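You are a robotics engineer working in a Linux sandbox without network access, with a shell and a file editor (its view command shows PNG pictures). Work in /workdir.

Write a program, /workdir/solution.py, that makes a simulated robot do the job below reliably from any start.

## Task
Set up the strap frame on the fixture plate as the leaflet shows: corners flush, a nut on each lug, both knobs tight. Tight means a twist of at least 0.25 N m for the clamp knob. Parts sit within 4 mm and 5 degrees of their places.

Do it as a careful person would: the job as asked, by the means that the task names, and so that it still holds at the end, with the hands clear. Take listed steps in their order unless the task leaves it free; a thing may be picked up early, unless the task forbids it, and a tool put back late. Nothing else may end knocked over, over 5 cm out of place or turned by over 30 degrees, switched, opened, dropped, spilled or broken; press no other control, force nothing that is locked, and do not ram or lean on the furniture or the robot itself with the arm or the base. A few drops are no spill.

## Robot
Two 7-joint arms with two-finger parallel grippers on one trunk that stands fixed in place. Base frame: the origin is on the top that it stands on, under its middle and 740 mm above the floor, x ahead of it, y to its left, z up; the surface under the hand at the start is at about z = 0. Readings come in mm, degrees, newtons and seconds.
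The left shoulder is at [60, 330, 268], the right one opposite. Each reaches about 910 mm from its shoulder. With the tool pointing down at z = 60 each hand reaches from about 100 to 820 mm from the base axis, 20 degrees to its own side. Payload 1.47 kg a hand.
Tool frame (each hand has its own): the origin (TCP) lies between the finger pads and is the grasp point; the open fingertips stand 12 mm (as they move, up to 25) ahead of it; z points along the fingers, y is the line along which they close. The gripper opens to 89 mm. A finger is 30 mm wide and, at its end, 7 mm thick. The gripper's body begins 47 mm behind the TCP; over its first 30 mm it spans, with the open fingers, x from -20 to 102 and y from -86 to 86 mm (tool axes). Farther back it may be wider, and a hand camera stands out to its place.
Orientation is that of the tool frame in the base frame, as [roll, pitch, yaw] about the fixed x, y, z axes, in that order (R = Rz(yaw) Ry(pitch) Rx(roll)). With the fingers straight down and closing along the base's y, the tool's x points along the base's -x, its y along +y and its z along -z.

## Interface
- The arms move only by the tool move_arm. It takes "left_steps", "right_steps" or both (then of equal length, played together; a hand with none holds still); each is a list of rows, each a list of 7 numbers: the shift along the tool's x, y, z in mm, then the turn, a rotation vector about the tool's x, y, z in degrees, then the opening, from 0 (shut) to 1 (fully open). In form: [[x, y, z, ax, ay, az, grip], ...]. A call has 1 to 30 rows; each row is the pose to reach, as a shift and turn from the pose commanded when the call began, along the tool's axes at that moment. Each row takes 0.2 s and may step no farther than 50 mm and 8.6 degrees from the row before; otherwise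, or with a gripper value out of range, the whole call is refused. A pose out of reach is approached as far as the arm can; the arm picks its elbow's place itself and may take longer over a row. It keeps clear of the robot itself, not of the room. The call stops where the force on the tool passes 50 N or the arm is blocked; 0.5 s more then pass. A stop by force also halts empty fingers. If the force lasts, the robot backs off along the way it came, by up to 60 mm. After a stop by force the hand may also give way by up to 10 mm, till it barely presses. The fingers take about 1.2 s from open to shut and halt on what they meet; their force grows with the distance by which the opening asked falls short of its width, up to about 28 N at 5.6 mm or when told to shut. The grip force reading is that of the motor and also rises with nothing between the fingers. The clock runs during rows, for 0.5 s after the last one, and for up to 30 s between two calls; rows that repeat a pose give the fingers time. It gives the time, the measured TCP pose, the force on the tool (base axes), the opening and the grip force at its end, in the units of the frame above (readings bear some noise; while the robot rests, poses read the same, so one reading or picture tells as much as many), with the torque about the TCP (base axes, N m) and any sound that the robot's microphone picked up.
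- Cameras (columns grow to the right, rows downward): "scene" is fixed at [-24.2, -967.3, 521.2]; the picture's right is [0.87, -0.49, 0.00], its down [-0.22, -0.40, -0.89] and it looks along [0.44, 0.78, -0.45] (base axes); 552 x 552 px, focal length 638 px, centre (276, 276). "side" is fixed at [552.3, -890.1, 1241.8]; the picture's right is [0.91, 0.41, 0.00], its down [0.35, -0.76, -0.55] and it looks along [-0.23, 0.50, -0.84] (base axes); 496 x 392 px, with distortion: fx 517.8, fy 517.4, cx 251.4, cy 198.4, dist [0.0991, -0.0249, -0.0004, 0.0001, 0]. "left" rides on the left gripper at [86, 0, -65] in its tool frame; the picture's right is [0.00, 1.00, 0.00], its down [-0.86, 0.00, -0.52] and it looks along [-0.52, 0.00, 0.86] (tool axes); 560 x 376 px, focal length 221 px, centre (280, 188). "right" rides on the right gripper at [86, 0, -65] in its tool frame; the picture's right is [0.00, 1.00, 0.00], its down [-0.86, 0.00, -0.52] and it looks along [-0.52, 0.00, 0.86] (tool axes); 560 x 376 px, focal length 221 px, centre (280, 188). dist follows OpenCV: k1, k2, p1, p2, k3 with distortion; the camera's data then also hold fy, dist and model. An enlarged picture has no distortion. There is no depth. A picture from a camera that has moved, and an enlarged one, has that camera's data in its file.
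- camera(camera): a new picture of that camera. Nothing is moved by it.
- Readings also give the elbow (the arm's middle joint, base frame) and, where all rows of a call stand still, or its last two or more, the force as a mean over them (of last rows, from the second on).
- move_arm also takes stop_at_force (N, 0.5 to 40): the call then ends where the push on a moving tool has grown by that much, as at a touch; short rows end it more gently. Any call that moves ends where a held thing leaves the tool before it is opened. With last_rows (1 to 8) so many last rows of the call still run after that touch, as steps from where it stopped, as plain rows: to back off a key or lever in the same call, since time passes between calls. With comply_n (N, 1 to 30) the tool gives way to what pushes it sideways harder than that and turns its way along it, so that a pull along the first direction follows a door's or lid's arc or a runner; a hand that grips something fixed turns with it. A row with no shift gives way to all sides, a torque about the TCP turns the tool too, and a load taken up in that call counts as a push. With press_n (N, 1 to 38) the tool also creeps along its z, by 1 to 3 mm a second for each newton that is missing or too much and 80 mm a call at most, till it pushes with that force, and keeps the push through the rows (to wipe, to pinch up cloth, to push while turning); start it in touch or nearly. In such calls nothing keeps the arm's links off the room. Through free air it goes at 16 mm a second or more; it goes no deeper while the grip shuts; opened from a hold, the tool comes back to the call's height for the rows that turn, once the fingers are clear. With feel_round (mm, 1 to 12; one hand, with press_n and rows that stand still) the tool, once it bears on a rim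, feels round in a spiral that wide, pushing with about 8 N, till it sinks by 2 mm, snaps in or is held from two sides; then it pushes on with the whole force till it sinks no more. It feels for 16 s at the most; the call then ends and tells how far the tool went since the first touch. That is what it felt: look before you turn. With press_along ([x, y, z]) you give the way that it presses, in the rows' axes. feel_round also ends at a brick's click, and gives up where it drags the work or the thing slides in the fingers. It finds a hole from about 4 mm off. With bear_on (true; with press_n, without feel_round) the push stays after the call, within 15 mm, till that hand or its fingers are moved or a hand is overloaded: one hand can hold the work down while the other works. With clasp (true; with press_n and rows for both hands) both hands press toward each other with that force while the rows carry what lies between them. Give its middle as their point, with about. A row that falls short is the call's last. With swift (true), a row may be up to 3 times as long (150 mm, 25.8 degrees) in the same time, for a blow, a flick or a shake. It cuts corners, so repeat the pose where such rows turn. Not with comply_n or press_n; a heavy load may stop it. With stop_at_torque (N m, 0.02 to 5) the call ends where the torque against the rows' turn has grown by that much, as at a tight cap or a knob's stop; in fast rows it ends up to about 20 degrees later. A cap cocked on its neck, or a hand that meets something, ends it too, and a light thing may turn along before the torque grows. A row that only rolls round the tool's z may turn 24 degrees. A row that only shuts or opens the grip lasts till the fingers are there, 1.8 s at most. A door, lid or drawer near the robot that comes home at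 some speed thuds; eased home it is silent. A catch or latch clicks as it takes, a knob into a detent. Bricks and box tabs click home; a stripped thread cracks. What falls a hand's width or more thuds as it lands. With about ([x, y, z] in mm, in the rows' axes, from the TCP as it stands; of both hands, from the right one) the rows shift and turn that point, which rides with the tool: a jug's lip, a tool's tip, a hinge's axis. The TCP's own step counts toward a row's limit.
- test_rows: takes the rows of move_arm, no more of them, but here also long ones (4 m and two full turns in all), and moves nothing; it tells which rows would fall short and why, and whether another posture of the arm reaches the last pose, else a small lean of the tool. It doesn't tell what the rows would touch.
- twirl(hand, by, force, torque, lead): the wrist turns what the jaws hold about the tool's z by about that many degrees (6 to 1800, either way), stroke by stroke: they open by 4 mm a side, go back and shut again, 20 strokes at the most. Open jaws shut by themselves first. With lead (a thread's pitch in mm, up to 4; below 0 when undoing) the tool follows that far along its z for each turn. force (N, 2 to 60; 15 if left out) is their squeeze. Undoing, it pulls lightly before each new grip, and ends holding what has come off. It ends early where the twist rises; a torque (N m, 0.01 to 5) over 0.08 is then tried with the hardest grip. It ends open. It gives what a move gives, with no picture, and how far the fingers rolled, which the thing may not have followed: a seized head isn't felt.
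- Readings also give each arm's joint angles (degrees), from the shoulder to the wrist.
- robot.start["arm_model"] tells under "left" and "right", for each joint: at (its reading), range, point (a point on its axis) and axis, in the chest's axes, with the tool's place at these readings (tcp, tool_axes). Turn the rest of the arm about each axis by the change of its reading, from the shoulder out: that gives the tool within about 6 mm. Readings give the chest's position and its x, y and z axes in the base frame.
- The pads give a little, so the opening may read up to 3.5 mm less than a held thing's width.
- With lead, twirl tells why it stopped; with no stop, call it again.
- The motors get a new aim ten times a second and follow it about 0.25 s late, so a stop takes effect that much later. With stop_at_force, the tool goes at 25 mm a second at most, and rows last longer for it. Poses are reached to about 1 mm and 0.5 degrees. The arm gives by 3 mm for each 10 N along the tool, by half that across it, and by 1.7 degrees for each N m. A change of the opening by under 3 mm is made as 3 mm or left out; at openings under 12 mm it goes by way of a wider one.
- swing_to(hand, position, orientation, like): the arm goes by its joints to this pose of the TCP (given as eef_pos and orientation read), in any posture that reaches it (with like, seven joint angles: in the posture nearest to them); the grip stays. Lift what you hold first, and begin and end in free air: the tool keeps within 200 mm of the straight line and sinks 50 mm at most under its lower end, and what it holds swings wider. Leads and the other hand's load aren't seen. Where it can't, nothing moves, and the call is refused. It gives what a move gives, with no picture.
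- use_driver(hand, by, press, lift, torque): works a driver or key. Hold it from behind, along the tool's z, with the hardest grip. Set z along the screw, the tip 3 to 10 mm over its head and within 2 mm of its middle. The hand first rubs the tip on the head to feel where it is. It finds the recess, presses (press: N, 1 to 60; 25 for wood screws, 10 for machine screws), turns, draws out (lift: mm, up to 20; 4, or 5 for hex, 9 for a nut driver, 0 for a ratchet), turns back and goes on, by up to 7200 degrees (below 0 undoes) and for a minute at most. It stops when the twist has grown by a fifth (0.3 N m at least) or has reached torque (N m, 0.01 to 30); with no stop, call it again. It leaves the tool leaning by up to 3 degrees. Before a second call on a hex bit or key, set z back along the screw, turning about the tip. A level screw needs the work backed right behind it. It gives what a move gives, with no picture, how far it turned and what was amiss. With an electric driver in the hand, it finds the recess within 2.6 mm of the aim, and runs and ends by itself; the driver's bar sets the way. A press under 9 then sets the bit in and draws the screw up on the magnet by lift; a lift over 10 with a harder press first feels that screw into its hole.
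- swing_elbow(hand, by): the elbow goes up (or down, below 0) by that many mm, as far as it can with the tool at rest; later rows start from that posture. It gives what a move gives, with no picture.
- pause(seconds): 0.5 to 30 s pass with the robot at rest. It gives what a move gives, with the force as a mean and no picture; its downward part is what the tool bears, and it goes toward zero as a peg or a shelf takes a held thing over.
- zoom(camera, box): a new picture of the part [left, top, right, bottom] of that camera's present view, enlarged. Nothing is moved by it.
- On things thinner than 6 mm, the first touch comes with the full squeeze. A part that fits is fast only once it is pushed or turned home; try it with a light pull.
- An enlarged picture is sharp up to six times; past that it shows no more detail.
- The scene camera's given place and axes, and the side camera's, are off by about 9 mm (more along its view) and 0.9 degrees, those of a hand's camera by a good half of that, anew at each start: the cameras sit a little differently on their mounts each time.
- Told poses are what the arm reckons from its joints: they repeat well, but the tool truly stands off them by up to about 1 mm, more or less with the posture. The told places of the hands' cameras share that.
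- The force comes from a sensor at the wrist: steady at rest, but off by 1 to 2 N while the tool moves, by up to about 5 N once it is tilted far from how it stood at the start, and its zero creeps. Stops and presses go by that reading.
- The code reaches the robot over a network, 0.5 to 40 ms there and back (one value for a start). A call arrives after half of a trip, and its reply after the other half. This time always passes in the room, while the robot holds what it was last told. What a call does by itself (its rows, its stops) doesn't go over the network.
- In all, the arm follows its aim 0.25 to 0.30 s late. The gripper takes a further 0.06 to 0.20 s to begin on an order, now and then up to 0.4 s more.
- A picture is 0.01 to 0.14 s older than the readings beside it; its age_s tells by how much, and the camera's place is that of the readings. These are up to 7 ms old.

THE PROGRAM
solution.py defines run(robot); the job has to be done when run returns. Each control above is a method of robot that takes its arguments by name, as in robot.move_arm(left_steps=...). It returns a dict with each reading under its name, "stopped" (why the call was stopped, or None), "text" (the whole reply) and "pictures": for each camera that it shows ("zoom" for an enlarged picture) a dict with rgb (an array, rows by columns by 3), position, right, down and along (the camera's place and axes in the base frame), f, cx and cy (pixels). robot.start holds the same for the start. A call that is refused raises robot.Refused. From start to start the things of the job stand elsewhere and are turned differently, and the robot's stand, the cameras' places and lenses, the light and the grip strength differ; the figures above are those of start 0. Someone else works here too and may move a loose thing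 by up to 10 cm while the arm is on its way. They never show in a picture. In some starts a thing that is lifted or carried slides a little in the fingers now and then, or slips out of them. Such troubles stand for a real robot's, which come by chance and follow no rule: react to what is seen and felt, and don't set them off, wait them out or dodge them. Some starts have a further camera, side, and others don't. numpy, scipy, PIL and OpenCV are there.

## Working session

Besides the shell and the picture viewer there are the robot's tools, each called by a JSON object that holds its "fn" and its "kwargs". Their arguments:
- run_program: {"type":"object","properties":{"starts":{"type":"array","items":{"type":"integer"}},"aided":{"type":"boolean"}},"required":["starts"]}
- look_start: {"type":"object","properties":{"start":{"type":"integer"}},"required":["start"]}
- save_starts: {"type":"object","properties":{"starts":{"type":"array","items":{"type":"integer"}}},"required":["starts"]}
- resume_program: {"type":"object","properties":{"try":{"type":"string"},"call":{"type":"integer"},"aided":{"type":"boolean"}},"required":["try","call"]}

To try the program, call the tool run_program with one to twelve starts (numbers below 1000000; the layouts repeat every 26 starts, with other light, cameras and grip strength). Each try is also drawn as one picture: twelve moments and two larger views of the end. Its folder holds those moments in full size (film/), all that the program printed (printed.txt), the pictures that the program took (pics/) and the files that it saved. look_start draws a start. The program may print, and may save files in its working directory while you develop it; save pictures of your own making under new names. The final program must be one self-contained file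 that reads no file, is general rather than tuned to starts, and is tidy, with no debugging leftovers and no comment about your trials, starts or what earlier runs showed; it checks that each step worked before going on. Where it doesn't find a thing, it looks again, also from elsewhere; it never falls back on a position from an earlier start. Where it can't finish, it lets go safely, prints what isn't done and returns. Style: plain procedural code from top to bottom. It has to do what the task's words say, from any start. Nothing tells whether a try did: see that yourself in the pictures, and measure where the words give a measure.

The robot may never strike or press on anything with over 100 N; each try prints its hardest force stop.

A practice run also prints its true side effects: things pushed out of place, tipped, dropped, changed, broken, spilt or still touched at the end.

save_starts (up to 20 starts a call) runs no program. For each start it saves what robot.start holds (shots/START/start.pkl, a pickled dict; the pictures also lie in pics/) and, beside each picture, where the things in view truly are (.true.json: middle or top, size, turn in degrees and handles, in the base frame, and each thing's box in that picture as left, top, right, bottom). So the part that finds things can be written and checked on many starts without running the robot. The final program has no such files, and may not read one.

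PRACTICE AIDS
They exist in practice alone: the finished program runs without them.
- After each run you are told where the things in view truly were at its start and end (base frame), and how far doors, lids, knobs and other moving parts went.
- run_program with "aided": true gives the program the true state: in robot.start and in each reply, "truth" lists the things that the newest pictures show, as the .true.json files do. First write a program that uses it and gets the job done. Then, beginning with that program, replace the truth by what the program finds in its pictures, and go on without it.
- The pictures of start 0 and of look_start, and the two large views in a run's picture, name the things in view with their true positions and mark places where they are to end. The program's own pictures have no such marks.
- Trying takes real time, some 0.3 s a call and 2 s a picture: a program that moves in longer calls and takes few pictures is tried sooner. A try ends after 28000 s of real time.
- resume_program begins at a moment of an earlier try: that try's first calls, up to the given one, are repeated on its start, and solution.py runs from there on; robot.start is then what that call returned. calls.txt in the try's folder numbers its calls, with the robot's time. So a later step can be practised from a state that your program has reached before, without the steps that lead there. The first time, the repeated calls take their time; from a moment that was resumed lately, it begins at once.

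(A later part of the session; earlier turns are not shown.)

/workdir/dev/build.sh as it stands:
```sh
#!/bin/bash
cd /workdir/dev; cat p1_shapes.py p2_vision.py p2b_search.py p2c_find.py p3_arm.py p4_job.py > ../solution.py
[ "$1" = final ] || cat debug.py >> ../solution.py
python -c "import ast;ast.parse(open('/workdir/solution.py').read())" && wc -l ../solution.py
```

```bash
cd /workdir; sed -n 331,660p dev/p4_job.py
```

```text
def plan_set_down(thing):
    """A way to set a thing on the bench where it is easier to take: upright, or as near to that as can be."""
    plans = (plan_move(thing, rests(thing, way)) for way in WAYS[thing['kind']] if way.slack)
    return next((plan for plan in plans if plan), None)


# ---------------------------------------------------------------- taking and setting down

def come_over(hand, T):
    """Brings a hand into free air over a pose, and makes sure that it can go down to it."""
    use(hand)
    rise(hand)
    if not (travel(hand, overhead(T))
            and 'short' not in job.robot.test_rows(**rows_through(hand, [backed(T, 50), T]))['text']):
        job.refused.append((hand, T))
        raise Trouble(f'the {hand} arm does not reach there')


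def lost(thing, why):
    thing.update(sure=0, failures=thing.get('failures', 0) + 1)
    return Trouble(why)


def sight(hand, thing, start, spread):
    """Corrects a lying thing's pose from a new picture. Gives its twin pose start, corrected likewise."""
    kind, others, view = thing['kind'], all_but(thing), close_view(hand, thing, 6 + 2 * spread)
    sway = min(15, 70 * spread / SHAPES[kind]['radius'])
    T, share = fit([view], kind, thing['pose'], (spread, spread, 0, 0, 0, sway), others)
    if spread > 2:
        moved, better = fit([view], kind, T, (22, 22, 0, 0, 0, 2 * sway), others, rounds=6)
        T, share = (moved, better) if better > share + 0.1 else (T, share)
    if share < (0.3 if colour_share([view], dict(thing, pose=T), others) > 0.15 else 0.5):
        raise lost(thing, f'the {kind} is not where it was')
    corrected, thing['pose'] = T @ inv(thing['pose']) @ start, T
    spins = len(twins(kind, T)) > 6 and lean(T) % 180 < 5
    return pose(corrected[:3, 3], (start if spins else corrected)[:3, :3])


def take(thing, plan):
    """From overhead, grips a thing as planned."""
    hand, kind, wide = plan.hand, thing['kind'], max(plan.pick.opening, 45)
    set_grip(hand, wide)
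    start = sight(hand, thing, plan.pick.pose, 5)
    if apart(start, plan.pick.pose)[0] > 8:
        raise Trouble(f'the {kind} has been moved')
    boxes, points = finger_boxes(wide, wide) + BODY_BOXES, obstacles()
    height = next((up for up in range(25, 95, 5) if clearance(backed(start @ plan.grip, up), boxes, points) > 11), 95)
    move(hand, backed(start @ plan.grip, height))
    at, closer = start @ plan.grip, sight(hand, thing, start, 2) @ plan.grip
    at = pose(at[:3, 3] + at[:3, 1] * apply(inv(at), closer[:3, 3])[1], closer[:3, :3])
    job.opening[hand] = plan.pick.opening
    move(hand, backed(at, height), backed(at, height))
    feel(hand, at, 4)
    if tool(hand)[2, 3] - at[2, 3] > 2.5:
        raise lost(thing, f'the fingers met something on their way down to the {kind}')
    set_grip(hand, 0)
    if not max(plan.width - 4.5, 0.6) < job.reading[hand + '_grip_width'] < plan.width + 3:
        set_grip(hand, plan.pick.opening)
        raise lost(thing, f'the fingers did not close on the {kind}')
    off_x, _, off_z = apply(inv(tool(hand)), at[:3, 3])
    thing.update(in_hand=flat(off_x, 0, off_z) @ inv(plan.grip), width=plan.width)
    thing['pose'], job.held = tool(hand) @ thing['in_hand'], thing


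def pick_up(thing, plan):
    come_over(plan.hand, plan.pick.pose @ plan.grip)
    take(thing, plan)
    rise(plan.hand)


def check_hold(hand):
    """Looks at how the load sits in the fingers. Tells whether it is clearly seen there."""
    thing, at = job.held, tool(hand)
    kind, others, view = thing['kind'], all_but(thing), close_view(hand, thing, 12)
    T, share = fit([view], kind, thing['pose'], (2.5, 1.5, 1, 0.5, 0.5, 0.5), others, at[:3, :3])
    sway = min(12, 400 / SHAPES[kind]['radius'])
    slid, better = fit([view], kind, T, (6, 0.5, 7, 0.3, sway, 0.3), others, at[:3, :3], 5)
    if better > share + 0.12:
        T, share = slid, better
    if share > 0.3:
        thing.update(pose=T, in_hand=inv(at) @ T)
    return share > 0.3


def let_go(hand, opening):
    job.held = None
    set_grip(hand, opening)
    rise(hand)


def set_down(hand, place):
    """Sets the load on the bench."""
    thing = job.held
    come_over(hand, place.pose @ inv(thing['in_hand']))
    seen = check_hold(hand)
    at = place.pose @ inv(thing['in_hand'])
    if seen:
        move(hand, backed(at, 50), backed(at, 12), step=25)
    feel(hand, backed(at, -4), 3)
    level = seen and lean(place.pose) < 1
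    thing.update(pose=pose(np.append(thing['pose'][:2, 3], place.pose[2, 3]), place.pose[:3, :3]),
                 sure=0.6 if level else 0.4, checked=False)
    let_go(hand, place.opening)


def free_hand():
    """Sets down what the hand still holds."""
    thing, (hand,) = job.held, job.out
    rise(hand)
    grip = inv(thing['in_hand'])
    for way in WAYS[thing['kind']]:
        goals = way.slack and reachable(hand, downward(rests(thing, way)(hand, grip), grip, 1 / 30), grip)
        place = goals and roomiest(goals, grip, thing['width'], obstacles(thing), (0, 2.5, 8))
        if place:
            return set_down(hand, place)
    feel(hand, raised(job.aim[hand], -job.aim[hand][2, 3]), 3)
    thing['sure'] = 0
    let_go(hand, thing['width'] + 12)


def set_aside(thing):
    """Moves a thing, or a neighbour that hems it in, to where it is easier to take."""
    neighbours = sorted(near(thing, loose(), 25), key=lambda other: -depth_in(other, skin_points(thing)).max())
    for mover in [thing] + neighbours:
        plan = plan_set_down(mover)
        if plan:
            pick_up(mover, plan)
            return set_down(plan.hand, plan.place)
    thing.update(failures=thing.get('failures', 0) + 1, sure=0.4, checked=False)
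    raise Trouble(f"there is no way to grip the {thing['kind']}")


# ---------------------------------------------------------------- fitting the parts

# How far over its seat a part meets what guides it.
LEAD_IN = {'stop pin': 12, 'locating pin': 14, 'long tube': 30, 'short tube': 25, 'lug': PIN_TOP,
           'nut': PIN_TOP - 6, 'bar': STUD_TOP - 25, 'washer': STUD_TOP - 35, 'knob': STUD_TOP - 40}

# For parts that go down between others: the shifts, lengthwise and outward, at which to try to pass them.
SIDESTEPS = {'long tube': ((0, -2), (0, -4), (0, -6)),
             'short tube': ((0, 0), (1.5, 0), (-1.5, 0), (3, 0), (-3, 0)),
             'lug': ((0, 1.2), (0, 2.4), (0, 0), (2, 1.5), (-2, 1.5))}
MOVABLE = ('long tube', 'short tube', 'lug', 'nut', 'bar')
SEATED = 5.5
TIGHT = 0.4


def plate_seen(hand, views):
    """The plate's pose as this hand sees it now; that takes out the arm's own error."""
    T, share = fit(views, 'plate', job.plate[hand], (2, 2, 1.5, 0.3, 0.3, 0.4), job.things[1:], rounds=2)
    return T if share > 0.4 else job.plate[hand]


def over(hand, T):
    return tool(hand)[2, 3] - T[2, 3]


def lower(hand, T, force):
    """Straight down to just under the height of a pose. Tells whether the hand got about that far."""
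    feel(hand, raised(job.aim[hand], T[2, 3] - 2 - job.aim[hand][2, 3]), force)
    return over(hand, T) < SEATED


def seat(hand, place):
    """Lowers the load into its place on the plate."""
    thing, kind = job.held, job.held['kind']
    lead, outward = LEAD_IN[kind], np.sign(place[:3, 1] @ place[:3, 3])
    come_over(hand, raised(job.plate[hand] @ place, lead) @ inv(thing['in_hand']))
    goal = plate_seen(hand, [wide_view(hand)]) @ place
    if not check_hold(hand) or kind == 'knob' and (lean(-thing['in_hand']) > 4 or abs(thing['in_hand'][0, 3]) > 3):
        raise Trouble(f'the {kind} has shifted in the fingers')
    move(hand, raised(goal, lead + 22) @ inv(thing['in_hand']), step=25)
    for along, aside in SIDESTEPS.get(kind, [(0, 0)] * 3):
        check_hold(hand)
        at, beside = (goal @ flat(along, outward * shift) @ inv(thing['in_hand']) for shift in (0, aside))
        feel(hand, raised(beside, lead + 4), 6)
        centre_on(hand, beside)
        if kind == 'knob':
            lower(hand, at, 6)
            return
        if kind not in SIDESTEPS:
            if not lower(hand, at, 7):
                move(hand, job.aim[hand], press_n=14, feel_round=4, press_along=(-job.aim[hand][2, :3]).tolist())
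        elif lower(hand, raised(at, 11 if kind == 'lug' else 4), 7):
            centre_on(hand, at)
            lower(hand, at, 8)
        if over(hand, at) < SEATED:
            return
        move(hand, raised(job.aim[hand], lead + 12 - over(hand, at)), step=10)
    raise Trouble(f'the {kind} does not go into its place')


def slide_home(thing, plan, place):
    """Takes a part that is nearly home and brings it there."""
    hand = plan.hand
    come_over(hand, plan.pick.pose @ plan.grip)
    goal = plate_seen(hand, [wide_view(hand)]) @ place
    take(thing, plan)
    if thing['kind'] in MOVABLE:
        home = nearest_twin(thing, goal) @ inv(thing['in_hand'])
        feel(hand, raised(home, over(hand, home) + 1), 8)
        centre_on(hand, home)
        lower(hand, raised(home, 1), 8)


def screw_down(hand, lowest):
    """Runs the knob in the fingers down its stud. Tells whether it has become tight."""
    job.held = None
    for _ in range(5):
        reply = call('twirl', hand=hand, by=1800, force=25, torque=TIGHT, lead=1.5)
        job.aim[hand] = tool(hand)
        if reply['stopped'] or tool(hand)[2, 3] < lowest:
            break
    return 'rose to the torque' in str(reply['stopped'])


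def inspect(views, thing, goal, reach):
    """The pose at which views show a part, at or near its place, and the share of its outline that they show."""
    kind, others = thing['kind'], all_but(thing)
    if 'tube' in kind:
        trials = [(goal, (r, r, 0, 0, 0, 100 * r / SHAPES[kind]['radius'])) for r in {2, reach}]
    else:
        yaws = (0, 20, -20) if WAYS[kind][0].period == 60 else (0,)
        trials = [(goal @ flat(0, 0, 0, yaw), (0.7, 0.7, 5, 0, 0, min(10, 3 * reach))) for yaw in yaws]
    T, share = max((fit(views, kind, *trial, others) for trial in trials), key=lambda found: found[1])
    return T if kind in MOVABLE else pose(T[:3, 3], goal[:3, :3]), share


def fit_part(step):
    """One go at a step: it fits a part, brings one home that is nearly there, or sets one where it is easier to take."""
    kind, place = PLAN[step]
    thing, goal = choose(step), plate_pose() @ place
    for other in near(dict(kind=kind, pose=goal), loose(), 5):
        in_the_way = depth_in(other, skin_points(dict(kind=kind, pose=goal))).max() > -3
        if in_the_way and other is not thing and home_of(other) is None:
            return set_aside(other)
    there = nearly_home(thing, goal)
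    goals = [(0, T) for T in twins(kind, thing['pose'] if there else goal)]
    plan = plan_move(thing, lambda hand, grip: goals, centred=kind == 'knob')
    if not plan:
        if there and kind == 'knob':
            raise lost(thing, 'the knob on its stud is out of reach')
        return set_aside(thing)
    hand = plan.hand
    if there:
        slide_home(thing, plan, place)
    else:
        pick_up(thing, plan)
        job.shaken = True
        seat(hand, raised(inv(plate_pose()) @ plan.place.pose, plan.place.hover))
        job.shaken = False
    tight = kind != 'knob' or screw_down(hand, (goal @ plan.grip)[2, 3] - 4)
    let_go(hand, plan.place.opening)

    thing['pose'] = goal = plate_seen(hand, [wide_view(hand)]) @ place
    thing['pose'], share = inspect([close_view(hand, thing, 10)], thing, goal, 3)
    if share < 0.35:
        raise lost(thing, f'the {kind} is not to be seen in its place')
    thing['goes'] = thing.get('goes', 0) + 1
    limits = (3, 3.5) if thing['goes'] > 2 else (1.3 if 'tube' in kind else 3, 2)
    if tight and np.less(apart(thing['pose'], goal), limits).all():
        thing.update(step=step, pose=plate_pose() @ place)
    else:
        thing.update(sure=0.6, checked=nearly_home(thing, goal))


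def review():
    """Looks at the fitted parts that could have been pushed; one that is out of place counts as loose again."""
    job.shaken, parts = False, [thing for thing in job.things if 'step' in thing and thing['kind'] in MOVABLE]
    hand = nearest_hand(plate_pose()[:3, 3])
    views = look_round(hand, plate_pose()[:3, 3], 240, panorama) if parts else []
    plate = plate_seen(hand, views)
    for thing in parts if views else ():
        goal = plate @ PLAN[thing['step']][1]
        T, share = inspect(views, thing, goal, 8)
        if share < 0.15 or share > 0.45 and np.greater(apart(T, goal), (2.7, 3.5)).any():
            del thing['step']
            thing.update(pose=T, sure=share * (share > 0.45), checked=nearly_home(dict(thing, pose=T), goal))


def complete(last):
    """Works on, in order, till all steps up to this one are done."""
    why = 'a part does not stay in its place'
    for _ in range(20):
        try:
            if job.held:
                free_hand()
            for thing in loose():
                if not thing['sure']:
                    look_for(thing, 170)
            if job.shaken:
                review()
            if min(open_steps(), default=len(PLAN)) > last:
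                return
            fit_part(open_steps()[0])
        except (Trouble, job.robot.Refused) as trouble:
            why = trouble
            print(f'Trying again: {why}.')
    raise Trouble(why)


def run(robot):
    try:
        get_ready(robot)
        find_plate()
        first_survey()
        for step, (kind, _) in enumerate(PLAN):
            job.shaken |= kind in ('bar', 'knob') and kind != PLAN[step - 1][0]
            complete(step)
        review()
    except (Trouble, robot.Refused) as trouble:
        print(f'Stopped: {trouble}.')
    for hand in job.out:
        try:
            if job.held:
                free_hand()
            park(hand)
        except (Trouble, robot.Refused) as trouble:
            print(f'Not cleared away: {trouble}.')
    left = [PLAN[step][0] for step in open_steps()]
    print(f"Not in place: {', '.join(left)}." if left else 'The frame is set up and both knobs are tight.')
```

```bash
cd /workdir; cat dev/debug.py; cat dev/drops.txt; cat dev/ev.sh dev/log.sh dev/t_lib.py dev/ed.py; ls runs; nproc; free -g
```

```text
# ======== dev only
import time as _time, pickle as _pickle, os as _os, traceback as _tb
np.set_printoptions(suppress=True, linewidth=200, precision=1)
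_D = dict(n=0, t0=_time.time(), k=0, depth=0)
def say(*a):
    print('%4d %5.0f' % (_D['n'], _time.time() - _D['t0']), *a, file=open('say.txt', 'a'))
def _P(T):
    if T is None: return None
    return '[%.1f %.1f %.1f|y%.1f L%.1f]' % (*T[:3, 3], heading(T[:, 1]) - 90, min(lean(T), 180 - lean(T)))
def _keep(tag, obj):
    _D['k'] += 1
    _os.makedirs('d', exist_ok=True)
    _pickle.dump(obj, open('d/%03d_%s.pkl' % (_D['k'], tag), 'wb'))
    return _D['k']
def _slim(views): return [dict(v, cache={}) for v in views]
def _state(): return {k: v for k, v in job.__dict__.items() if k not in ('robot', 'reading')}
class _Spy:
    def __init__(s, robot): s.r, s.start, s.Refused = robot, robot.start, robot.Refused
    def __getattr__(s, name):
        def f(**kw):
            _D['n'] += 1
            try: r = getattr(s.r, name)(**kw)
            except s.Refused as x:
                say('   REFUSED', name, x); raise
            h = kw.get('hand') or ('left' if 'left_steps' in kw else 'right')
            if name == 'test_rows' and 'short' in r['text']: say('   test_rows', r['text'][:300])
            if name in ('move_arm', 'swing_to', 'twirl'):
                opt = {k: v for k, v in kw.items() if not k.endswith('steps') and k not in ('hand', 'position', 'orientation', 'like')}
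                say('     ', name[:5], h[0], np.array(r[h + '_eef_pos']), 'F', np.array(r[h + '_contact_force']), 'w', r[h + '_grip_width'], r[h + '_grip_force'], 't%.0f' % r['t'], opt or '', r['stopped'] or '',
                    np.round(np.array(r[h + '_joint angles']) - kw['like']) if 'like' in kw and np.abs(np.array(r[h + '_joint angles']) - kw['like']).max() > 12 else '')
                if name == 'twirl' or 'feel_round' in kw: say('   TEXT', [l for l in r['text'].split('\n') if not l.startswith(('left_', 'right_', 'chest', 't:'))], r[h + '_moment'], r[h + '_joint angles'])
            return r
        return f
def _wrap(name, after=None, before=None):
    f = globals()[name]
    def g(*a, **kw):
        if before: before(*a, **kw)
        r = f(*a, **kw)
        if after: after(r, *a, **kw)
        return r
    globals()[name] = g
def _fit_after(r, views, kind, T, spread, others=(), axes=np.eye(3), rounds=4):
    import sys
    who = sys._getframe(2).f_code.co_name
    if sys._getframe(3).f_code.co_name != 'find' and who in ('sight', 'check_hold', 'plate_seen', 'inspect', '<genexpr>'):
        m = SHAPES[kind]['middle']
        k = _keep(who, dict(views=_slim(views[:1] if len(views) < 2 else [dict(views[0], rgb=None)]), kind=kind, T0=T, T=r[0], spread=spread, others=[o for o in others if o['kind'] != 'clutter'], axes=axes, share=r[1], tint=job.table_tint))
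        say('   fit', k, who, kind, 'share %.2f' % r[1], 'd', axes.T @ (apply(r[0], m) - apply(T, m)), axes.T @ rotvec_of(r[0][:3, :3] @ T[:3, :3].T))
_wrap('fit', _fit_after)
_wrap('calibrate', lambda r, v, p: say('calibrate', len(v), _P(r), job.camera_fix[v[0]['hand']][:3, 3], _keep('cal', dict(views=_slim(v), plate=p))))
_wrap('take_stock', lambda r, v: say('stock', _keep('stock', dict(views=_slim(v), job=_state(), start={k: x for k, x in job.robot.start.items() if k != 'pictures'})), *['%s %.2f %s;' % (t['kind'], t.get('sure', 1), _P(t['pose'])) for t in job.things if t['kind'] in WAYS and 'step' not in t], sum(t['kind'] == 'clutter' for t in job.things)))
def _find_after(r, views, kind, count, others, region):
    if np.ptp(region[1]) < 800:
        say('find', kind, len(views), ['%.2f %s' % (t['sure'], _P(t['pose'])) for t in r], _keep('find', dict(views=_slim(views), kind=kind, others=others, region=region, found=r, job=_state())))
_wrap('find', _find_after)
def _plan_after(r, t, g, centred=False):
    say('plan', t['kind'], _P(t['pose']), '%.0fs' % (_time.time() - _D['tp']), r and '%s cost %.1f w%.0f pick %s -> %s tool %s open %.0f/%.0f hover %.1f' % (r.hand, r.cost, r.width, _P(r.pick.pose @ r.grip), _P(r.place.pose), _P(r.place.pose @ r.grip), r.pick.opening, r.place.opening, r.place.hover), '' if r else _keep('noplan', _state()))
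_wrap('plan_move', _plan_after, lambda *a, **k: _D.update(tp=_time.time()))
_wrap('fit_part', before=lambda k: (say('STEP', k, PLAN[k][0], PLAN[k][1][:2, 3], _keep('step', _state()))))
_wrap('travel', lambda r, h, T: r or say('   NO ROUTE', h, _P(T)))
_init = Trouble.__init__
class _Enough(Exception): pass
def _trouble(s, *a):
    say('TROUBLE', *a); _init(s, *a); _D['troubles'] = _D.get('troubles', 0) + 1
    if _D['troubles'] > _MAX_TROUBLES: raise _Enough
Trouble.__init__ = _trouble
def _survey_before():
    _D['surveys'] = _D.get('surveys', 0) + 1
    if _D['surveys'] > _MAX_SURVEYS: raise _Enough
_wrap('survey', before=_survey_before)
_MAX_TROUBLES, _MAX_SURVEYS = 14, 2
_wrap('settle', before=lambda h, T, r: say('         err', (tool(h) - T)[:3, 3], '%.1f' % apart(tool(h), T)[1]) if not r['stopped'] else None)
_wrap('inspect', lambda r, v, t, g, reach: say('misfit' if reach < 5 else '   review', t['kind'], '%.2f' % r[1], (r[0] - g)[:3, 3], '%.1f' % apart(r[0], g)[1]))
_run = run
def run(robot):
    try: _run(_Spy(robot))
    except _Enough: print('dev limit')
    except Exception:
        say(_tb.format_exc()); raise
    say('END')
_RES = '/workdir/dev/resume.txt'
if _os.path.exists(_RES):
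    import glob as _glob
    _r, _k = open(_RES).read().split()
    def _load(pat): return _pickle.load(open(sorted(_glob.glob(f'/workdir/runs/{_r}/d/{pat}'))[0], 'rb'))
    def get_ready(robot):
        now = dict(robot.start)
        robot.start = dict(_load('*stock*')['start'])
        job.__dict__.update(_load('%03d_step*' % int(_k)), robot=robot, reading=dict(robot.start, **now))
        for hand in SIDES: job.aim[hand] = tool(hand)
        for t in job.things:
            if 'place' in t: t['step'] = min((k for k in range(len(PLAN)) if PLAN[k][0] == t['kind']), key=lambda k: norm((PLAN[k][1] - t['place'])[:2, 3]))
        job.shaken, job.surveys = False, 0
    find_plate = first_survey = lambda: None
_DROPS = '/workdir/dev/drops.txt'
if _os.path.exists(_DROPS):
    _rng = np.random.default_rng(); _dropped = set(); _seat = seat; _MAX_TROUBLES = 40
    def seat(hand, place):
        step = open_steps()[0]
        if not _dropped:
            _D['plan'] = eval(open(_DROPS).read(), dict(rng=_rng)); _dropped.add(-1); say('DROPS', _D['plan'])
        if step in _D['plan'] and step not in _dropped:
            _dropped.add(step)
            spot = plate_pose() @ flat(_rng.uniform(-95, 95), _rng.uniform(-150, 150), 0, _rng.uniform(-40, 40)) @ pose((0, 0, 0), place[:3, :3]) @ inv(job.held['in_hand'])
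            spot[2, 3] = 155
            if travel(hand, spot):
                say('DROP', job.held['kind'], _P(spot)); w = job.held['width']
                job.robot.move_arm(**{hand + '_steps': [[0] * 6 + [min(1, (w + 12) / 89)]] * 2}); set_grip(hand, 0)
        _seat(hand, place)
sorted(rng.choice(22,7,replace=False).tolist())
#!/bin/bash
# ev.sh RUN : main events only
grep -E "STEP|DROP|TROUBLE|NO ROUTE|REFUSED|test_rows|misfit|review|find |stock|plan |TEXT|Trace|Error" /workdir/runs/$1/say.txt | cut -c1-${2:-200}
#!/bin/bash
# log.sh RUN : events only
grep -v -E "^ *[0-9]+ +[0-9]+ {6,}(move_|swing|err)" /workdir/runs/$1/say.txt | cut -c1-${2:-200}
import sys,pickle,time,os,json,glob
exec(''.join(open('/workdir/dev/'+f).read() for f in('p1_shapes.py','p2_vision.py','p2b_search.py','p2c_find.py','p3_arm.py','p4_job.py')))
from PIL import Image
np.set_printoptions(suppress=True,linewidth=170,precision=2)
exec('def crop'+open('/workdir/dev/t_off.py').read().split('def crop')[1])
def rundir(r): return sorted(glob.glob(f'/workdir/runs/{r}*'))[-1] if not os.path.isdir(f'/workdir/runs/{r}') else f'/workdir/runs/{r}'
def get(r,k):
    f=sorted(glob.glob(rundir(r)+'/d/'+('%03d_*'%k if isinstance(k,int) else '*'+k+'*')))[0]; d=pickle.load(open(f,'rb'))
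    if 'job' in d: job.__dict__.update(d['job'])
    if 'things' in d: job.__dict__.update(d)
    for t in getattr(job,'things',[]):
        if 'place' in t: t['step'] = min((k for k in range(len(PLAN)) if PLAN[k][0] == t['kind']), key=lambda k: norm((PLAN[k][1] - t['place'])[:2, 3]))
    if 'tint' in d: job.table_tint=d['tint']
    if 'start' in d: job.robot=SimpleNamespace(start=d['start'])
    return d
def P_(T): return '[%.1f %.1f %.1f|y%.1f L%.1f]' % (*T[:3, 3], heading(T[:, 1]) - 90, lean(T))
def show(r):
    return r and '%s cost %.1f w%.0f pick %s -> %s tool %s open %.0f/%.0f hover %.1f grip %s' % (r.hand, r.cost, r.width, Q_(r.pick.pose @ r.grip), P_(r.place.pose), Q_(r.place.pose @ r.grip), r.pick.opening, r.place.opening, r.place.hover, apply(r.grip,(0,0,finger_reach(r.width))).round(1))
def Q_(T): return '[%.0f %.0f %.0f|y%.0f L%.0f%s]' % (*T[:3, 3], heading(T[:, 1]) - 90, lean(-T), 'u' if T[2,0]>0 else 'd')
def plan_for(thing,step):
    t=time.time(); goals=[(0,T) for T in twins(thing['kind'],plate_pose()@PLAN[step][1])]
    p=plan_move(thing,lambda h,g:goals,thing['kind']=='knob'); how='fit'; t1=time.time()
    if not p: p=plan_set_down(thing); how='ASIDE'
    print(' ',thing['kind'],P_(thing['pose']),how,'%.0f+%.0fs'%(t1-t,time.time()-t1),show(p),flush=True); return p
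def sub(f,a,b,n=1):
    f='/workdir/dev/'+f; s=open(f).read(); assert s.count(a)>=1,(f,a[:60]); assert n==0 or s.count(a)==1,('many',a[:60]); open(f,'w').write(s.replace(a,b))
def between(f,a,b,new):
    f='/workdir/dev/'+f; s=open(f).read(); i=s.index(a); j=s.index(b,i) if b else len(s); open(f,'w').write(s[:i]+new+s[j:])
002_start0
003_start0
004_start0
005_start0
005_start1
005_start4
006_start0
007_start0
008_start0
009_start0
010_start1
010_start10
010_start11
010_start12
010_start2
010_start3
010_start4
010_start5
010_start6
010_start7
010_start8
010_start9
011_start2
012_start2
013_start1
013_start2
014_start2
015_start0
015_start10
015_start11
015_start12
015_start3
015_start4
015_start5
015_start6
015_start7
015_start8
015_start9
016_start2
017_start10
017_start12
017_start3
017_start5
017_start6
018_start12
2
               total        used        free      shared  buff/cache   available
Mem:               3           0           3           0           0           3
Swap:              0           0           0
```

```bash
cd /workdir; ls -la runs/018_start12 | head; dev/ev.sh 018_start12 160 | tail -30; cat runs/018_start12/printed.txt | tail; du -sh runs; df -h /workdir | tail -1
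```

```text
total 1196
drwxr-xr-x  4 agent agent    4096 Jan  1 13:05 .
drwxr-xr-x 47 agent agent    4096 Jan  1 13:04 ..
-rw-r--r--  1 agent agent    1415 Jan  1  1970 calls.txt
drwxr-xr-x  2 agent agent    4096 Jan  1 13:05 film
-rw-r--r--  1 agent agent 1118076 Jan  1  1970 film.png
drwxr-xr-x  2 agent agent    4096 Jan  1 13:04 pics
-rw-r--r--  1 agent agent       0 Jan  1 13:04 printed.txt
-rw-r--r--  1 agent agent    4381 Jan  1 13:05 say.txt
-rw-r--r--  1 agent agent   77259 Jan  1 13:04 solution.py
left 213 -296.8 150 -207.3 -18 room 43 [70. 56.  3. 44. 10. 92. 44.] True REFUSED | left hand would fall short: row 1 (row 1: the arm would meet the other arm; 
left 215 -290.8 150 -192.3 -18 room 59 [68. 48.  3. 60. 13. 82. 56.] True REFUSED | left hand would fall short: row 1 (row 1: the arm would meet the other arm; 
left 153.4 -179.8 150 84.2 0 room 64 [ 80.  14.  -0. 113.   0.  53. -16.] True REFUSED | left hand would fall short: row 1 (row 1: the arm would meet the other 
right 192 234 150 -92.8 18 room 60 [ 76.  15.   0. 117.   7.  30. -16.] True REFUSED | right hand would fall short: row 1 (row 1: the arm would meet the other a
right 191 208.7 150 -92.8 6 room 66 [ 76.  17.  -0. 111.   2.  47. -12.] True REFUSED | right hand would fall short: row 1 (row 1: the arm would meet the other 
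right 242 164.5 138 -249.3 25 room 22 [ 78.  32.  -2.  86. -13.  82. 149.] True REFUSED | right hand would fall short: row 1 (row 1: the arm would meet the othe
5.7G	runs
/dev/vda        252G  7.1G   75G   9% /
```

```bash
cd /workdir; sed -i '2s/.*/exec("".join(open("\/workdir\/dev\/"+f).read() for f in("p1_shapes.py","p2_vision.py","p2b_search.py","p2c_find.py")))/' dev/t_off.py; head -4 dev/t_off.py | cut -c1-200; dev/build.sh
```

```text
import sys,pickle,time,os,json,glob
exec("".join(open("/workdir/dev/"+f).read() for f in("p1_shapes.py","p2_vision.py","p2b_search.py","p2c_find.py")))
from PIL import Image
np.set_printoptions(suppress=True,linewidth=170,precision=2)
1854 ../solution.py
```

{"fn": "run_program", "kwargs": {"starts": [4,7,8,9,11]}}

```text
start 4: the program ran to its end; ended at 2007 s after 1864 calls; force stops 0; side effects: fx stop2 on the floor; picture: runs/019_start4/film.png
truly, at the start (base frame, mm): stop pin middle [196.0, -153.0, 21.0], turned -138.0 degrees; stop pin middle [276.0, -256.0, 21.0], turned 94.0 degrees; stop pin middle [303.0, -314.0, 21.0], turned -65.0 degrees; stop pin middle [161.0, 113.0, 21.0], turned -100.0 degrees; locating pin middle [561.0, -196.0, 24.0], turned -167.0 degrees; strap lug middle [411.0, -52.0, 18.0], turned -90.0 degrees; weld nut middle [576.0, -49.0, 5.0], turned -68.0 degrees; long frame tube middle [166.0, 490.0, 13.0], turned 128.0 degrees; short frame tube middle [473.0, 556.0, 13.0], turned 85.0 degrees; clamp bar middle [410.0, 484.0, 5.0], turned 77.0 degrees; thick washer middle [411.0, -172.0, 18.0], turned -90.0 degrees; locating pin middle [191.0, -212.0, 24.0], turned 116.0 degrees; strap lug middle [411.0, -114.0, 18.0], turned -90.0 degrees; weld nut middle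 [355.0, -3.0, 5.0], turned 115.0 degrees; long frame tube middle [272.0, 470.0, 13.0], turned -92.0 degrees; short frame tube middle [381.0, 682.0, 13.0], turned -10.0 degrees
truly, at the end (base frame, mm): stop pin middle [256.0, 255.0, 27.0], turned -115.0 degrees; stop pin middle [470.0, 29.0, 13.0], turned -145.0 degrees; stop pin middle [-628.0, 1208.0, -727.0], turned 178.0 degrees; stop pin middle [256.0, 105.0, 27.0], turned -124.0 degrees; locating pin middle [306.0, 55.0, 28.0], turned -124.0 degrees; strap lug middle [356.0, 304.0, 21.0], turned -90.0 degrees; weld nut middle [356.0, 305.0, 29.0], turned -30.0 degrees; long frame tube middle [282.0, 180.0, 31.0], turned -90.0 degrees; short frame tube middle [332.0, 271.0, 31.0], turned 90.0 degrees; clamp bar middle [410.0, 484.0, 5.0], turned 77.0 degrees; thick washer middle [411.0, -172.0, 18.0], turned -90.0 degrees; locating pin middle [356.0, 305.0, 28.0], turned 124.0 degrees; strap lug middle [305.0, 54.0, 21.0], turned -91.0 degrees; weld nut middle [306.0, 54.0, 29.0], turned 150.0 degrees; long frame tube middle [381.0, 180.0, 31.0], turned 89.0 degrees; short frame tube middle [331.0, 89.0, 31.0], turned -90.0 degrees
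Trying again: the stop pin has slipped out of the fingers.
Trying again: the long tube has slipped out of the fingers.
Trying again: the long tube has slipped out of the fingers.
Trying again: there is no way to grip the long tube.
Trying again: the long tube has slipped out of the fingers.
Trying again: the short tube does not go into its place.
Trying again: there is no way to grip the nut.
Trying again: the fingers did not close on the nut.
Trying again: there is no way to grip the nut.
Trying again: the nut has slipped out of the fingers.
Trying again: there is no way to grip the nut.
Trying again: there is no way to grip the nut.
Trying again: there is no way to grip the nut.
Trying again: there is no way to grip the nut.
Trying again: there is no way to grip the nut.
Trying again: there is no way to grip the nut.
Trying again: there is no way to grip the nut.
Trying again: the bar has slipped out of the fingers.
dev limit

start 7: the program ran to its end; ended at 2813 s after 2082 calls; force stops 0; side effects: none; picture: runs/019_start7/film.png
truly, at the start (base frame, mm): stop pin middle [162.0, 26.0, 21.0], turned -7.0 degrees; stop pin middle [503.0, -361.0, 21.0], turned 163.0 degrees; stop pin middle [351.0, -496.0, 21.0], turned 22.0 degrees; stop pin middle [165.0, -443.0, 21.0], turned -50.0 degrees; locating pin middle [250.0, -439.0, 24.0], turned -58.0 degrees; strap lug middle [411.0, -252.0, 18.0], turned -90.0 degrees; weld nut middle [488.0, -248.0, 5.0], turned -77.0 degrees; long frame tube middle [168.0, 340.0, 13.0], turned 95.0 degrees; short frame tube middle [389.0, 246.0, 13.0], turned 149.0 degrees; clamp bar middle [489.0, 147.0, 5.0], turned -86.0 degrees; thick washer middle [411.0, -372.0, 18.0], turned -90.0 degrees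; locating pin middle [195.0, -286.0, 24.0], turned 16.0 degrees; strap lug middle [411.0, -314.0, 18.0], turned -90.0 degrees; weld nut middle [467.0, -111.0, 5.0], turned 5.0 degrees; long frame tube middle [235.0, 173.0, 13.0], turned -170.0 degrees; short frame tube middle [449.0, 441.0, 13.0], turned -85.0 degrees
truly, at the end (base frame, mm): stop pin middle [256.0, -95.0, 27.0], turned 13.0 degrees; stop pin middle [256.0, 55.0, 27.0], turned -133.0 degrees; stop pin middle [406.0, 55.0, 27.0], turned 101.0 degrees; stop pin middle [406.0, -95.0, 27.0], turned 28.0 degrees; locating pin middle [306.0, -145.0, 28.0], turned 1.0 degrees; strap lug middle [355.0, 106.0, 21.0], turned -90.0 degrees; weld nut middle [355.0, 105.0, 29.0], turned -30.0 degrees; long frame tube middle [281.0, -19.0, 31.0], turned -90.0 degrees; short frame tube middle [331.0, 71.0, 31.0], turned -90.0 degrees; clamp bar middle [332.0, -71.0, 48.0], turned -90.0 degrees; thick washer middle [338.0, -91.0, 32.0], turned -1.0 degrees; locating pin middle [356.0, 105.0, 28.0], turned -30.0 degrees; strap lug middle [306.0, -145.0, 21.0], turned -89.0 degrees; weld nut middle [306.0, -145.0, 29.0], turned -30.0 degrees; long frame tube middle [381.0, -20.0, 31.0], turned -90.0 degrees; short frame tube middle [331.0, -110.0, 31.0], turned -90.0 degrees
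Trying again: the stop pin has slipped out of the fingers.
Trying again: the fingers met something on their way down to the long tube.
Trying again: the long tube has slipped out of the fingers.
Trying again: the left arm does not reach there.
Trying again: the left arm does not reach there.
Trying again: the long tube has shifted in the fingers.
Trying again: the short tube has slipped out of the fingers.
Trying again: the nut has slipped out of the fingers.
Trying again: the bar has slipped out of the fingers.
Trying again: the washer has slipped out of the fingers.
Trying again: there is no way to grip the washer.
Trying again: there is no way to grip the washer.
Trying again: there is no way to grip the washer.
Trying again: there is no way to grip the washer.
Trying again: there is no way to grip the washer.
Trying again: there is no way to grip the washer.
Trying again: there is no way to grip the washer.
Trying again: there is no way to grip the washer.
Trying again: there is no way to grip the washer.
Trying again: there is no way to grip the washer.
Trying again: there is no way to grip the washer.
Trying again: there is no way to grip the washer.
Trying again: there is no way to grip the washer.
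Trying again: there is no way to grip the washer.
Trying again: there is no way to grip the washer.
Trying again: there is no way to grip the washer.
Trying again: there is no way to grip the washer.
Trying again: there is no way to grip the washer.
Trying again: there is no way to grip the washer.
Trying again: there is no way to grip the washer.
Trying again: there is no way to grip the washer.
Trying again: there is no way to grip the washer.
Trying again: there is no way to grip the washer.
Trying again: there is no way to grip the washer.
Stopped: there is no way to grip the washer.
Not in place: washer, knob, knob.

start 8: the program ran to its end; ended at 1925 s after 1482 calls; force stops 1, the hardest at 50 N; side effects: none; picture: runs/019_start8/film.png
truly, at the start (base frame, mm): stop pin middle [150.0, -272.0, 21.0], turned -34.0 degrees; stop pin middle [489.0, -208.0, 21.0], turned 175.0 degrees; stop pin middle [262.0, -12.0, 21.0], turned 35.0 degrees; stop pin middle [114.0, -97.0, 21.0], turned -10.0 degrees; locating pin middle [156.0, 156.0, 24.0], turned -169.0 degrees; strap lug middle [411.0, -52.0, 18.0], turned -90.0 degrees; weld nut middle [553.0, -93.0, 5.0], turned -76.0 degrees; long frame tube middle [81.0, 491.0, 13.0], turned 131.0 degrees; short frame tube middle [346.0, 492.0, 13.0], turned -83.0 degrees; clamp bar middle [495.0, 184.0, 5.0], turned 39.0 degrees; thick washer middle [411.0, -172.0, 18.0], turned -90.0 degrees; locating pin middle [331.0, -327.0, 24.0], turned 51.0 degrees; strap lug middle [411.0, -114.0, 18.0], turned -90.0 degrees; weld nut middle [476.0, 73.0, 5.0], turned 155.0 degrees; long frame tube middle [227.0, 462.0, 13.0], turned -87.0 degrees; short frame tube middle [447.0, 456.0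, 13.0], turned -14.0 degrees
truly, at the end (base frame, mm): stop pin middle [406.0, 105.0, 27.0], turned -56.0 degrees; stop pin middle [256.0, 255.0, 27.0], turned -128.0 degrees; stop pin middle [256.0, 105.0, 27.0], turned 31.0 degrees; stop pin middle [406.0, 255.0, 27.0], turned 59.0 degrees; locating pin middle [356.0, 305.0, 28.0], turned 172.0 degrees; strap lug middle [306.0, 55.0, 21.0], turned 91.0 degrees; weld nut middle [306.0, 55.0, 29.0], turned -150.0 degrees; long frame tube middle [282.0, 180.0, 31.0], turned -90.0 degrees; short frame tube middle [332.0, 271.0, 31.0], turned -90.0 degrees; clamp bar middle [332.0, 129.0, 48.0], turned 90.0 degrees; thick washer middle [331.0, 130.0, 55.0], turned -55.0 degrees; locating pin middle [306.0, 55.0, 28.0], turned -175.0 degrees; strap lug middle [356.0, 306.0, 21.0], turned -91.0 degrees; weld nut middle [356.0, 305.0, 29.0], turned -150.0 degrees; long frame tube middle [381.0, 179.0, 31.0], turned 90.0 degrees; short frame tube middle [332.0, 88.0, 31.0], turned 90.0 degrees
Trying again: the locating pin has slipped out of the fingers.
Trying again: the long tube has slipped out of the fingers.
Trying again: the short tube has slipped out of the fingers.
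Trying again: the lug has slipped out of the fingers.
Trying again: the washer has slipped out of the fingers.
Trying again: the knob has slipped out of the fingers.
The frame is set up and both knobs are tight.

start 9: the program ran to its end; ended at 2749 s after 2066 calls; force stops 0; side effects: none; picture: runs/019_start9/film.png
truly, at the start (base frame, mm): stop pin middle [168.0, -11.0, 21.0], turned -131.0 degrees; stop pin middle [212.0, 152.0, 21.0], turned 155.0 degrees; stop pin middle [511.0, -374.0, 21.0], turned -73.0 degrees; stop pin middle [153.0, -138.0, 21.0], turned -97.0 degrees; locating pin middle [551.0, -228.0, 24.0], turned -168.0 degrees; strap lug middle [411.0, -102.0, 18.0], turned -90.0 degrees; weld nut middle [172.0, 83.0, 5.0], turned -73.0 degrees; long frame tube middle [175.0, 403.0, 13.0], turned 110.0 degrees; short frame tube middle [557.0, 538.0, 13.0], turned 91.0 degrees; clamp bar middle [427.0, 434.0, 5.0], turned -123.0 degrees; thick washer middle [411.0, -222.0, 18.0], turned -90.0 degrees; locating pin middle [232.0, -54.0, 24.0], turned 123.0 degrees; strap lug middle [411.0, -164.0, 18.0], turned -90.0 degrees; weld nut middle [141.0, -63.0, 5.0], turned 59.0 degrees; long frame tube middle [258.0, 523.0, 13.0], turned 88.0 degrees; short frame tube middle [508.0, 121.0, 13.0], turned 160.0 degrees
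truly, at the end (base frame, mm): stop pin middle [406.0, 55.0, 27.0], turned -101.0 degrees; stop pin middle [406.0, 205.0, 27.0], turned -127.0 degrees; stop pin middle [136.0, 333.0, 12.0], turned -2.0 degrees; stop pin middle [256.0, 55.0, 27.0], turned -70.0 degrees; locating pin middle [306.0, 5.0, 28.0], turned -120.0 degrees; strap lug middle [356.0, 256.0, 21.0], turned -90.0 degrees; weld nut middle [356.0, 255.0, 29.0], turned -135.0 degrees; long frame tube middle [380.0, 129.0, 31.0], turned -89.0 degrees; short frame tube middle [332.0, 38.0, 31.0], turned 90.0 degrees; clamp bar middle [400.0, 596.0, 5.0], turned -3.0 degrees; thick washer middle [411.0, -222.0, 18.0], turned -90.0 degrees; locating pin middle [356.0, 255.0, 28.0], turned 169.0 degrees; strap lug middle [306.0, 5.0, 21.0], turned 91.0 degrees; weld nut middle [306.0, 5.0, 29.0], turned 149.0 degrees; long frame tube middle [280.0, 131.0, 31.0], turned -89.0 degrees; short frame tube middle [329.0, 215.0, 31.0], turned -95.0 degrees
Trying again: the stop pin has slipped out of the fingers.
Trying again: the locating pin has slipped out of the fingers.
Trying again: the long tube is not where it was.
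Trying again: the long tube has slipped out of the fingers.
Trying again: the lug has slipped out of the fingers.
Trying again: the bar has slipped out of the fingers.
Trying again: the fingers met something on their way down to the short tube.
Trying again: the fingers met something on their way down to the short tube.
Trying again: the fingers met something on their way down to the short tube.
Trying again: the nut is not where it was.
Trying again: the fingers met something on their way down to the nut.
Trying again: the fingers met something on their way down to the nut.
Trying again: there is no way to grip the short tube.
Trying again: there is no way to grip the short tube.
Trying again: there is no way to grip the short tube.
Trying again: there is no way to grip the short tube.
Trying again: there is no way to grip the short tube.
Trying again: there is no way to grip the short tube.
Trying again: there is no way to grip the short tube.
Trying again: there is no way to grip the short tube.
Trying again: there is no way to grip the short tube.
Trying again: there is no way to grip the short tube.
Trying again: there is no way to grip the short tube.
Trying again: there is no way to grip the short tube.
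Stopped: there is no way to grip the short tube.
Not in place: short tube, nut, bar, washer, washer, knob, knob.

start 11: the program ran to its end; ended at 1645 s after 1463 calls; force stops 1, the hardest at 456 N; side effects: fx stop2 on the floor; picture: runs/019_start11/film.png
truly, at the start (base frame, mm): stop pin middle [216.0, -370.0, 21.0], turned 132.0 degrees; stop pin middle [437.0, -426.0, 21.0], turned -166.0 degrees; stop pin middle [585.0, -186.0, 21.0], turned 81.0 degrees; stop pin middle [39.0, -111.0, 21.0], turned 25.0 degrees; locating pin middle [215.0, -120.0, 24.0], turned -125.0 degrees; strap lug middle [410.0, -151.0, 18.0], turned -90.0 degrees; weld nut middle [527.0, 76.0, 5.0], turned -77.0 degrees; long frame tube middle [169.0, 141.0, 13.0], turned -99.0 degrees; short frame tube middle [238.0, 480.0, 13.0], turned 177.0 degrees; clamp bar middle [597.0, 412.0, 5.0], turned -166.0 degrees; thick washer middle [411.0, -272.0, 18.0], turned -90.0 degrees; locating pin middle [520.0, -345.0, 24.0], turned 93.0 degrees; strap lug middle [411.0, -214.0, 18.0], turned -90.0 degrees; weld nut middle [476.0, 71.0, 5.0], turned -160.0 degrees; long frame tube middle [368.0, 410.0, 13.0], turned -93.0 degrees; short frame tube middle [240.0, 300.0, 13.0], turned 37.0 degrees
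truly, at the end (base frame, mm): stop pin middle [406.0, 155.0, 27.0], turned -153.0 degrees; stop pin middle [406.0, 5.0, 27.0], turned -100.0 degrees; stop pin middle [243.0, 955.0, -727.0], turned 95.0 degrees; stop pin middle [256.0, 5.0, 27.0], turned -143.0 degrees; locating pin middle [356.0, 205.0, 28.0], turned -70.0 degrees; strap lug middle [410.0, -151.0, 18.0], turned -90.0 degrees; weld nut middle [527.0, 76.0, 5.0], turned -77.0 degrees; long frame tube middle [169.0, 141.0, 13.0], turned -99.0 degrees; short frame tube middle [238.0, 480.0, 13.0], turned 177.0 degrees; clamp bar middle [597.0, 412.0, 5.0], turned -166.0 degrees; thick washer middle [411.0, -272.0, 18.0], turned -90.0 degrees; locating pin middle [520.0, -345.0, 24.0], turned 93.0 degrees; strap lug middle [411.0, -214.0, 18.0], turned -90.0 degrees; weld nut middle [476.0, 71.0, 5.0], turned -160.0 degrees; long frame tube middle [376.0, 459.0, 13.0], turned -94.0 degrees; short frame tube middle [240.0, 300.0, 13.0], turned 37.0 degrees
Trying again: the stop pin has slipped out of the fingers.
Trying again: the stop pin has slipped out of the fingers.
Trying again: the fingers met something on their way down to the stop pin.
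Trying again: the fingers met something on their way down to the locating pin.
Trying again: the locating pin has slipped out of the fingers.
Trying again: the locating pin has slipped out of the fingers.
Trying again: the fingers met something on their way down to the locating pin.
Trying again: the fingers met something on their way down to the locating pin.
Trying again: the fingers met something on their way down to the locating pin.
Trying again: the fingers met something on their way down to the locating pin.
Trying again: the fingers met something on their way down to the locating pin.
Trying again: the fingers met something on their way down to the locating pin.
Trying again: the fingers met something on their way down to the locating pin.
Trying again: the fingers met something on their way down to the locating pin.
Trying again: the fingers met something on their way down to the locating pin.
Trying again: the fingers met something on their way down to the locating pin.
Trying again: the fingers met something on their way down to the locating pin.
Trying again: the fingers met something on their way down to the locating pin.
Trying again: the fingers met something on their way down to the locating pin.
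Trying again: the fingers met something on their way down to the locating pin.
Trying again: the fingers met something on their way down to the locating pin.
Trying again: the fingers met something on their way down to the locating pin.
Trying again: the fingers met something on their way down to the locating pin.
Trying again: the fingers met something on their way down to the locating pin.
Trying again: the fingers met something on their way down to the locating pin.
Trying again: the fingers met something on their way down to the locating pin.
Stopped: the fingers met something on their way down to the locating pin.
Not in place: locating pin, long tube, long tube, short tube, short tube, lug, lug, nut, nut, bar, bar, washer, washer, knob, knob.
```

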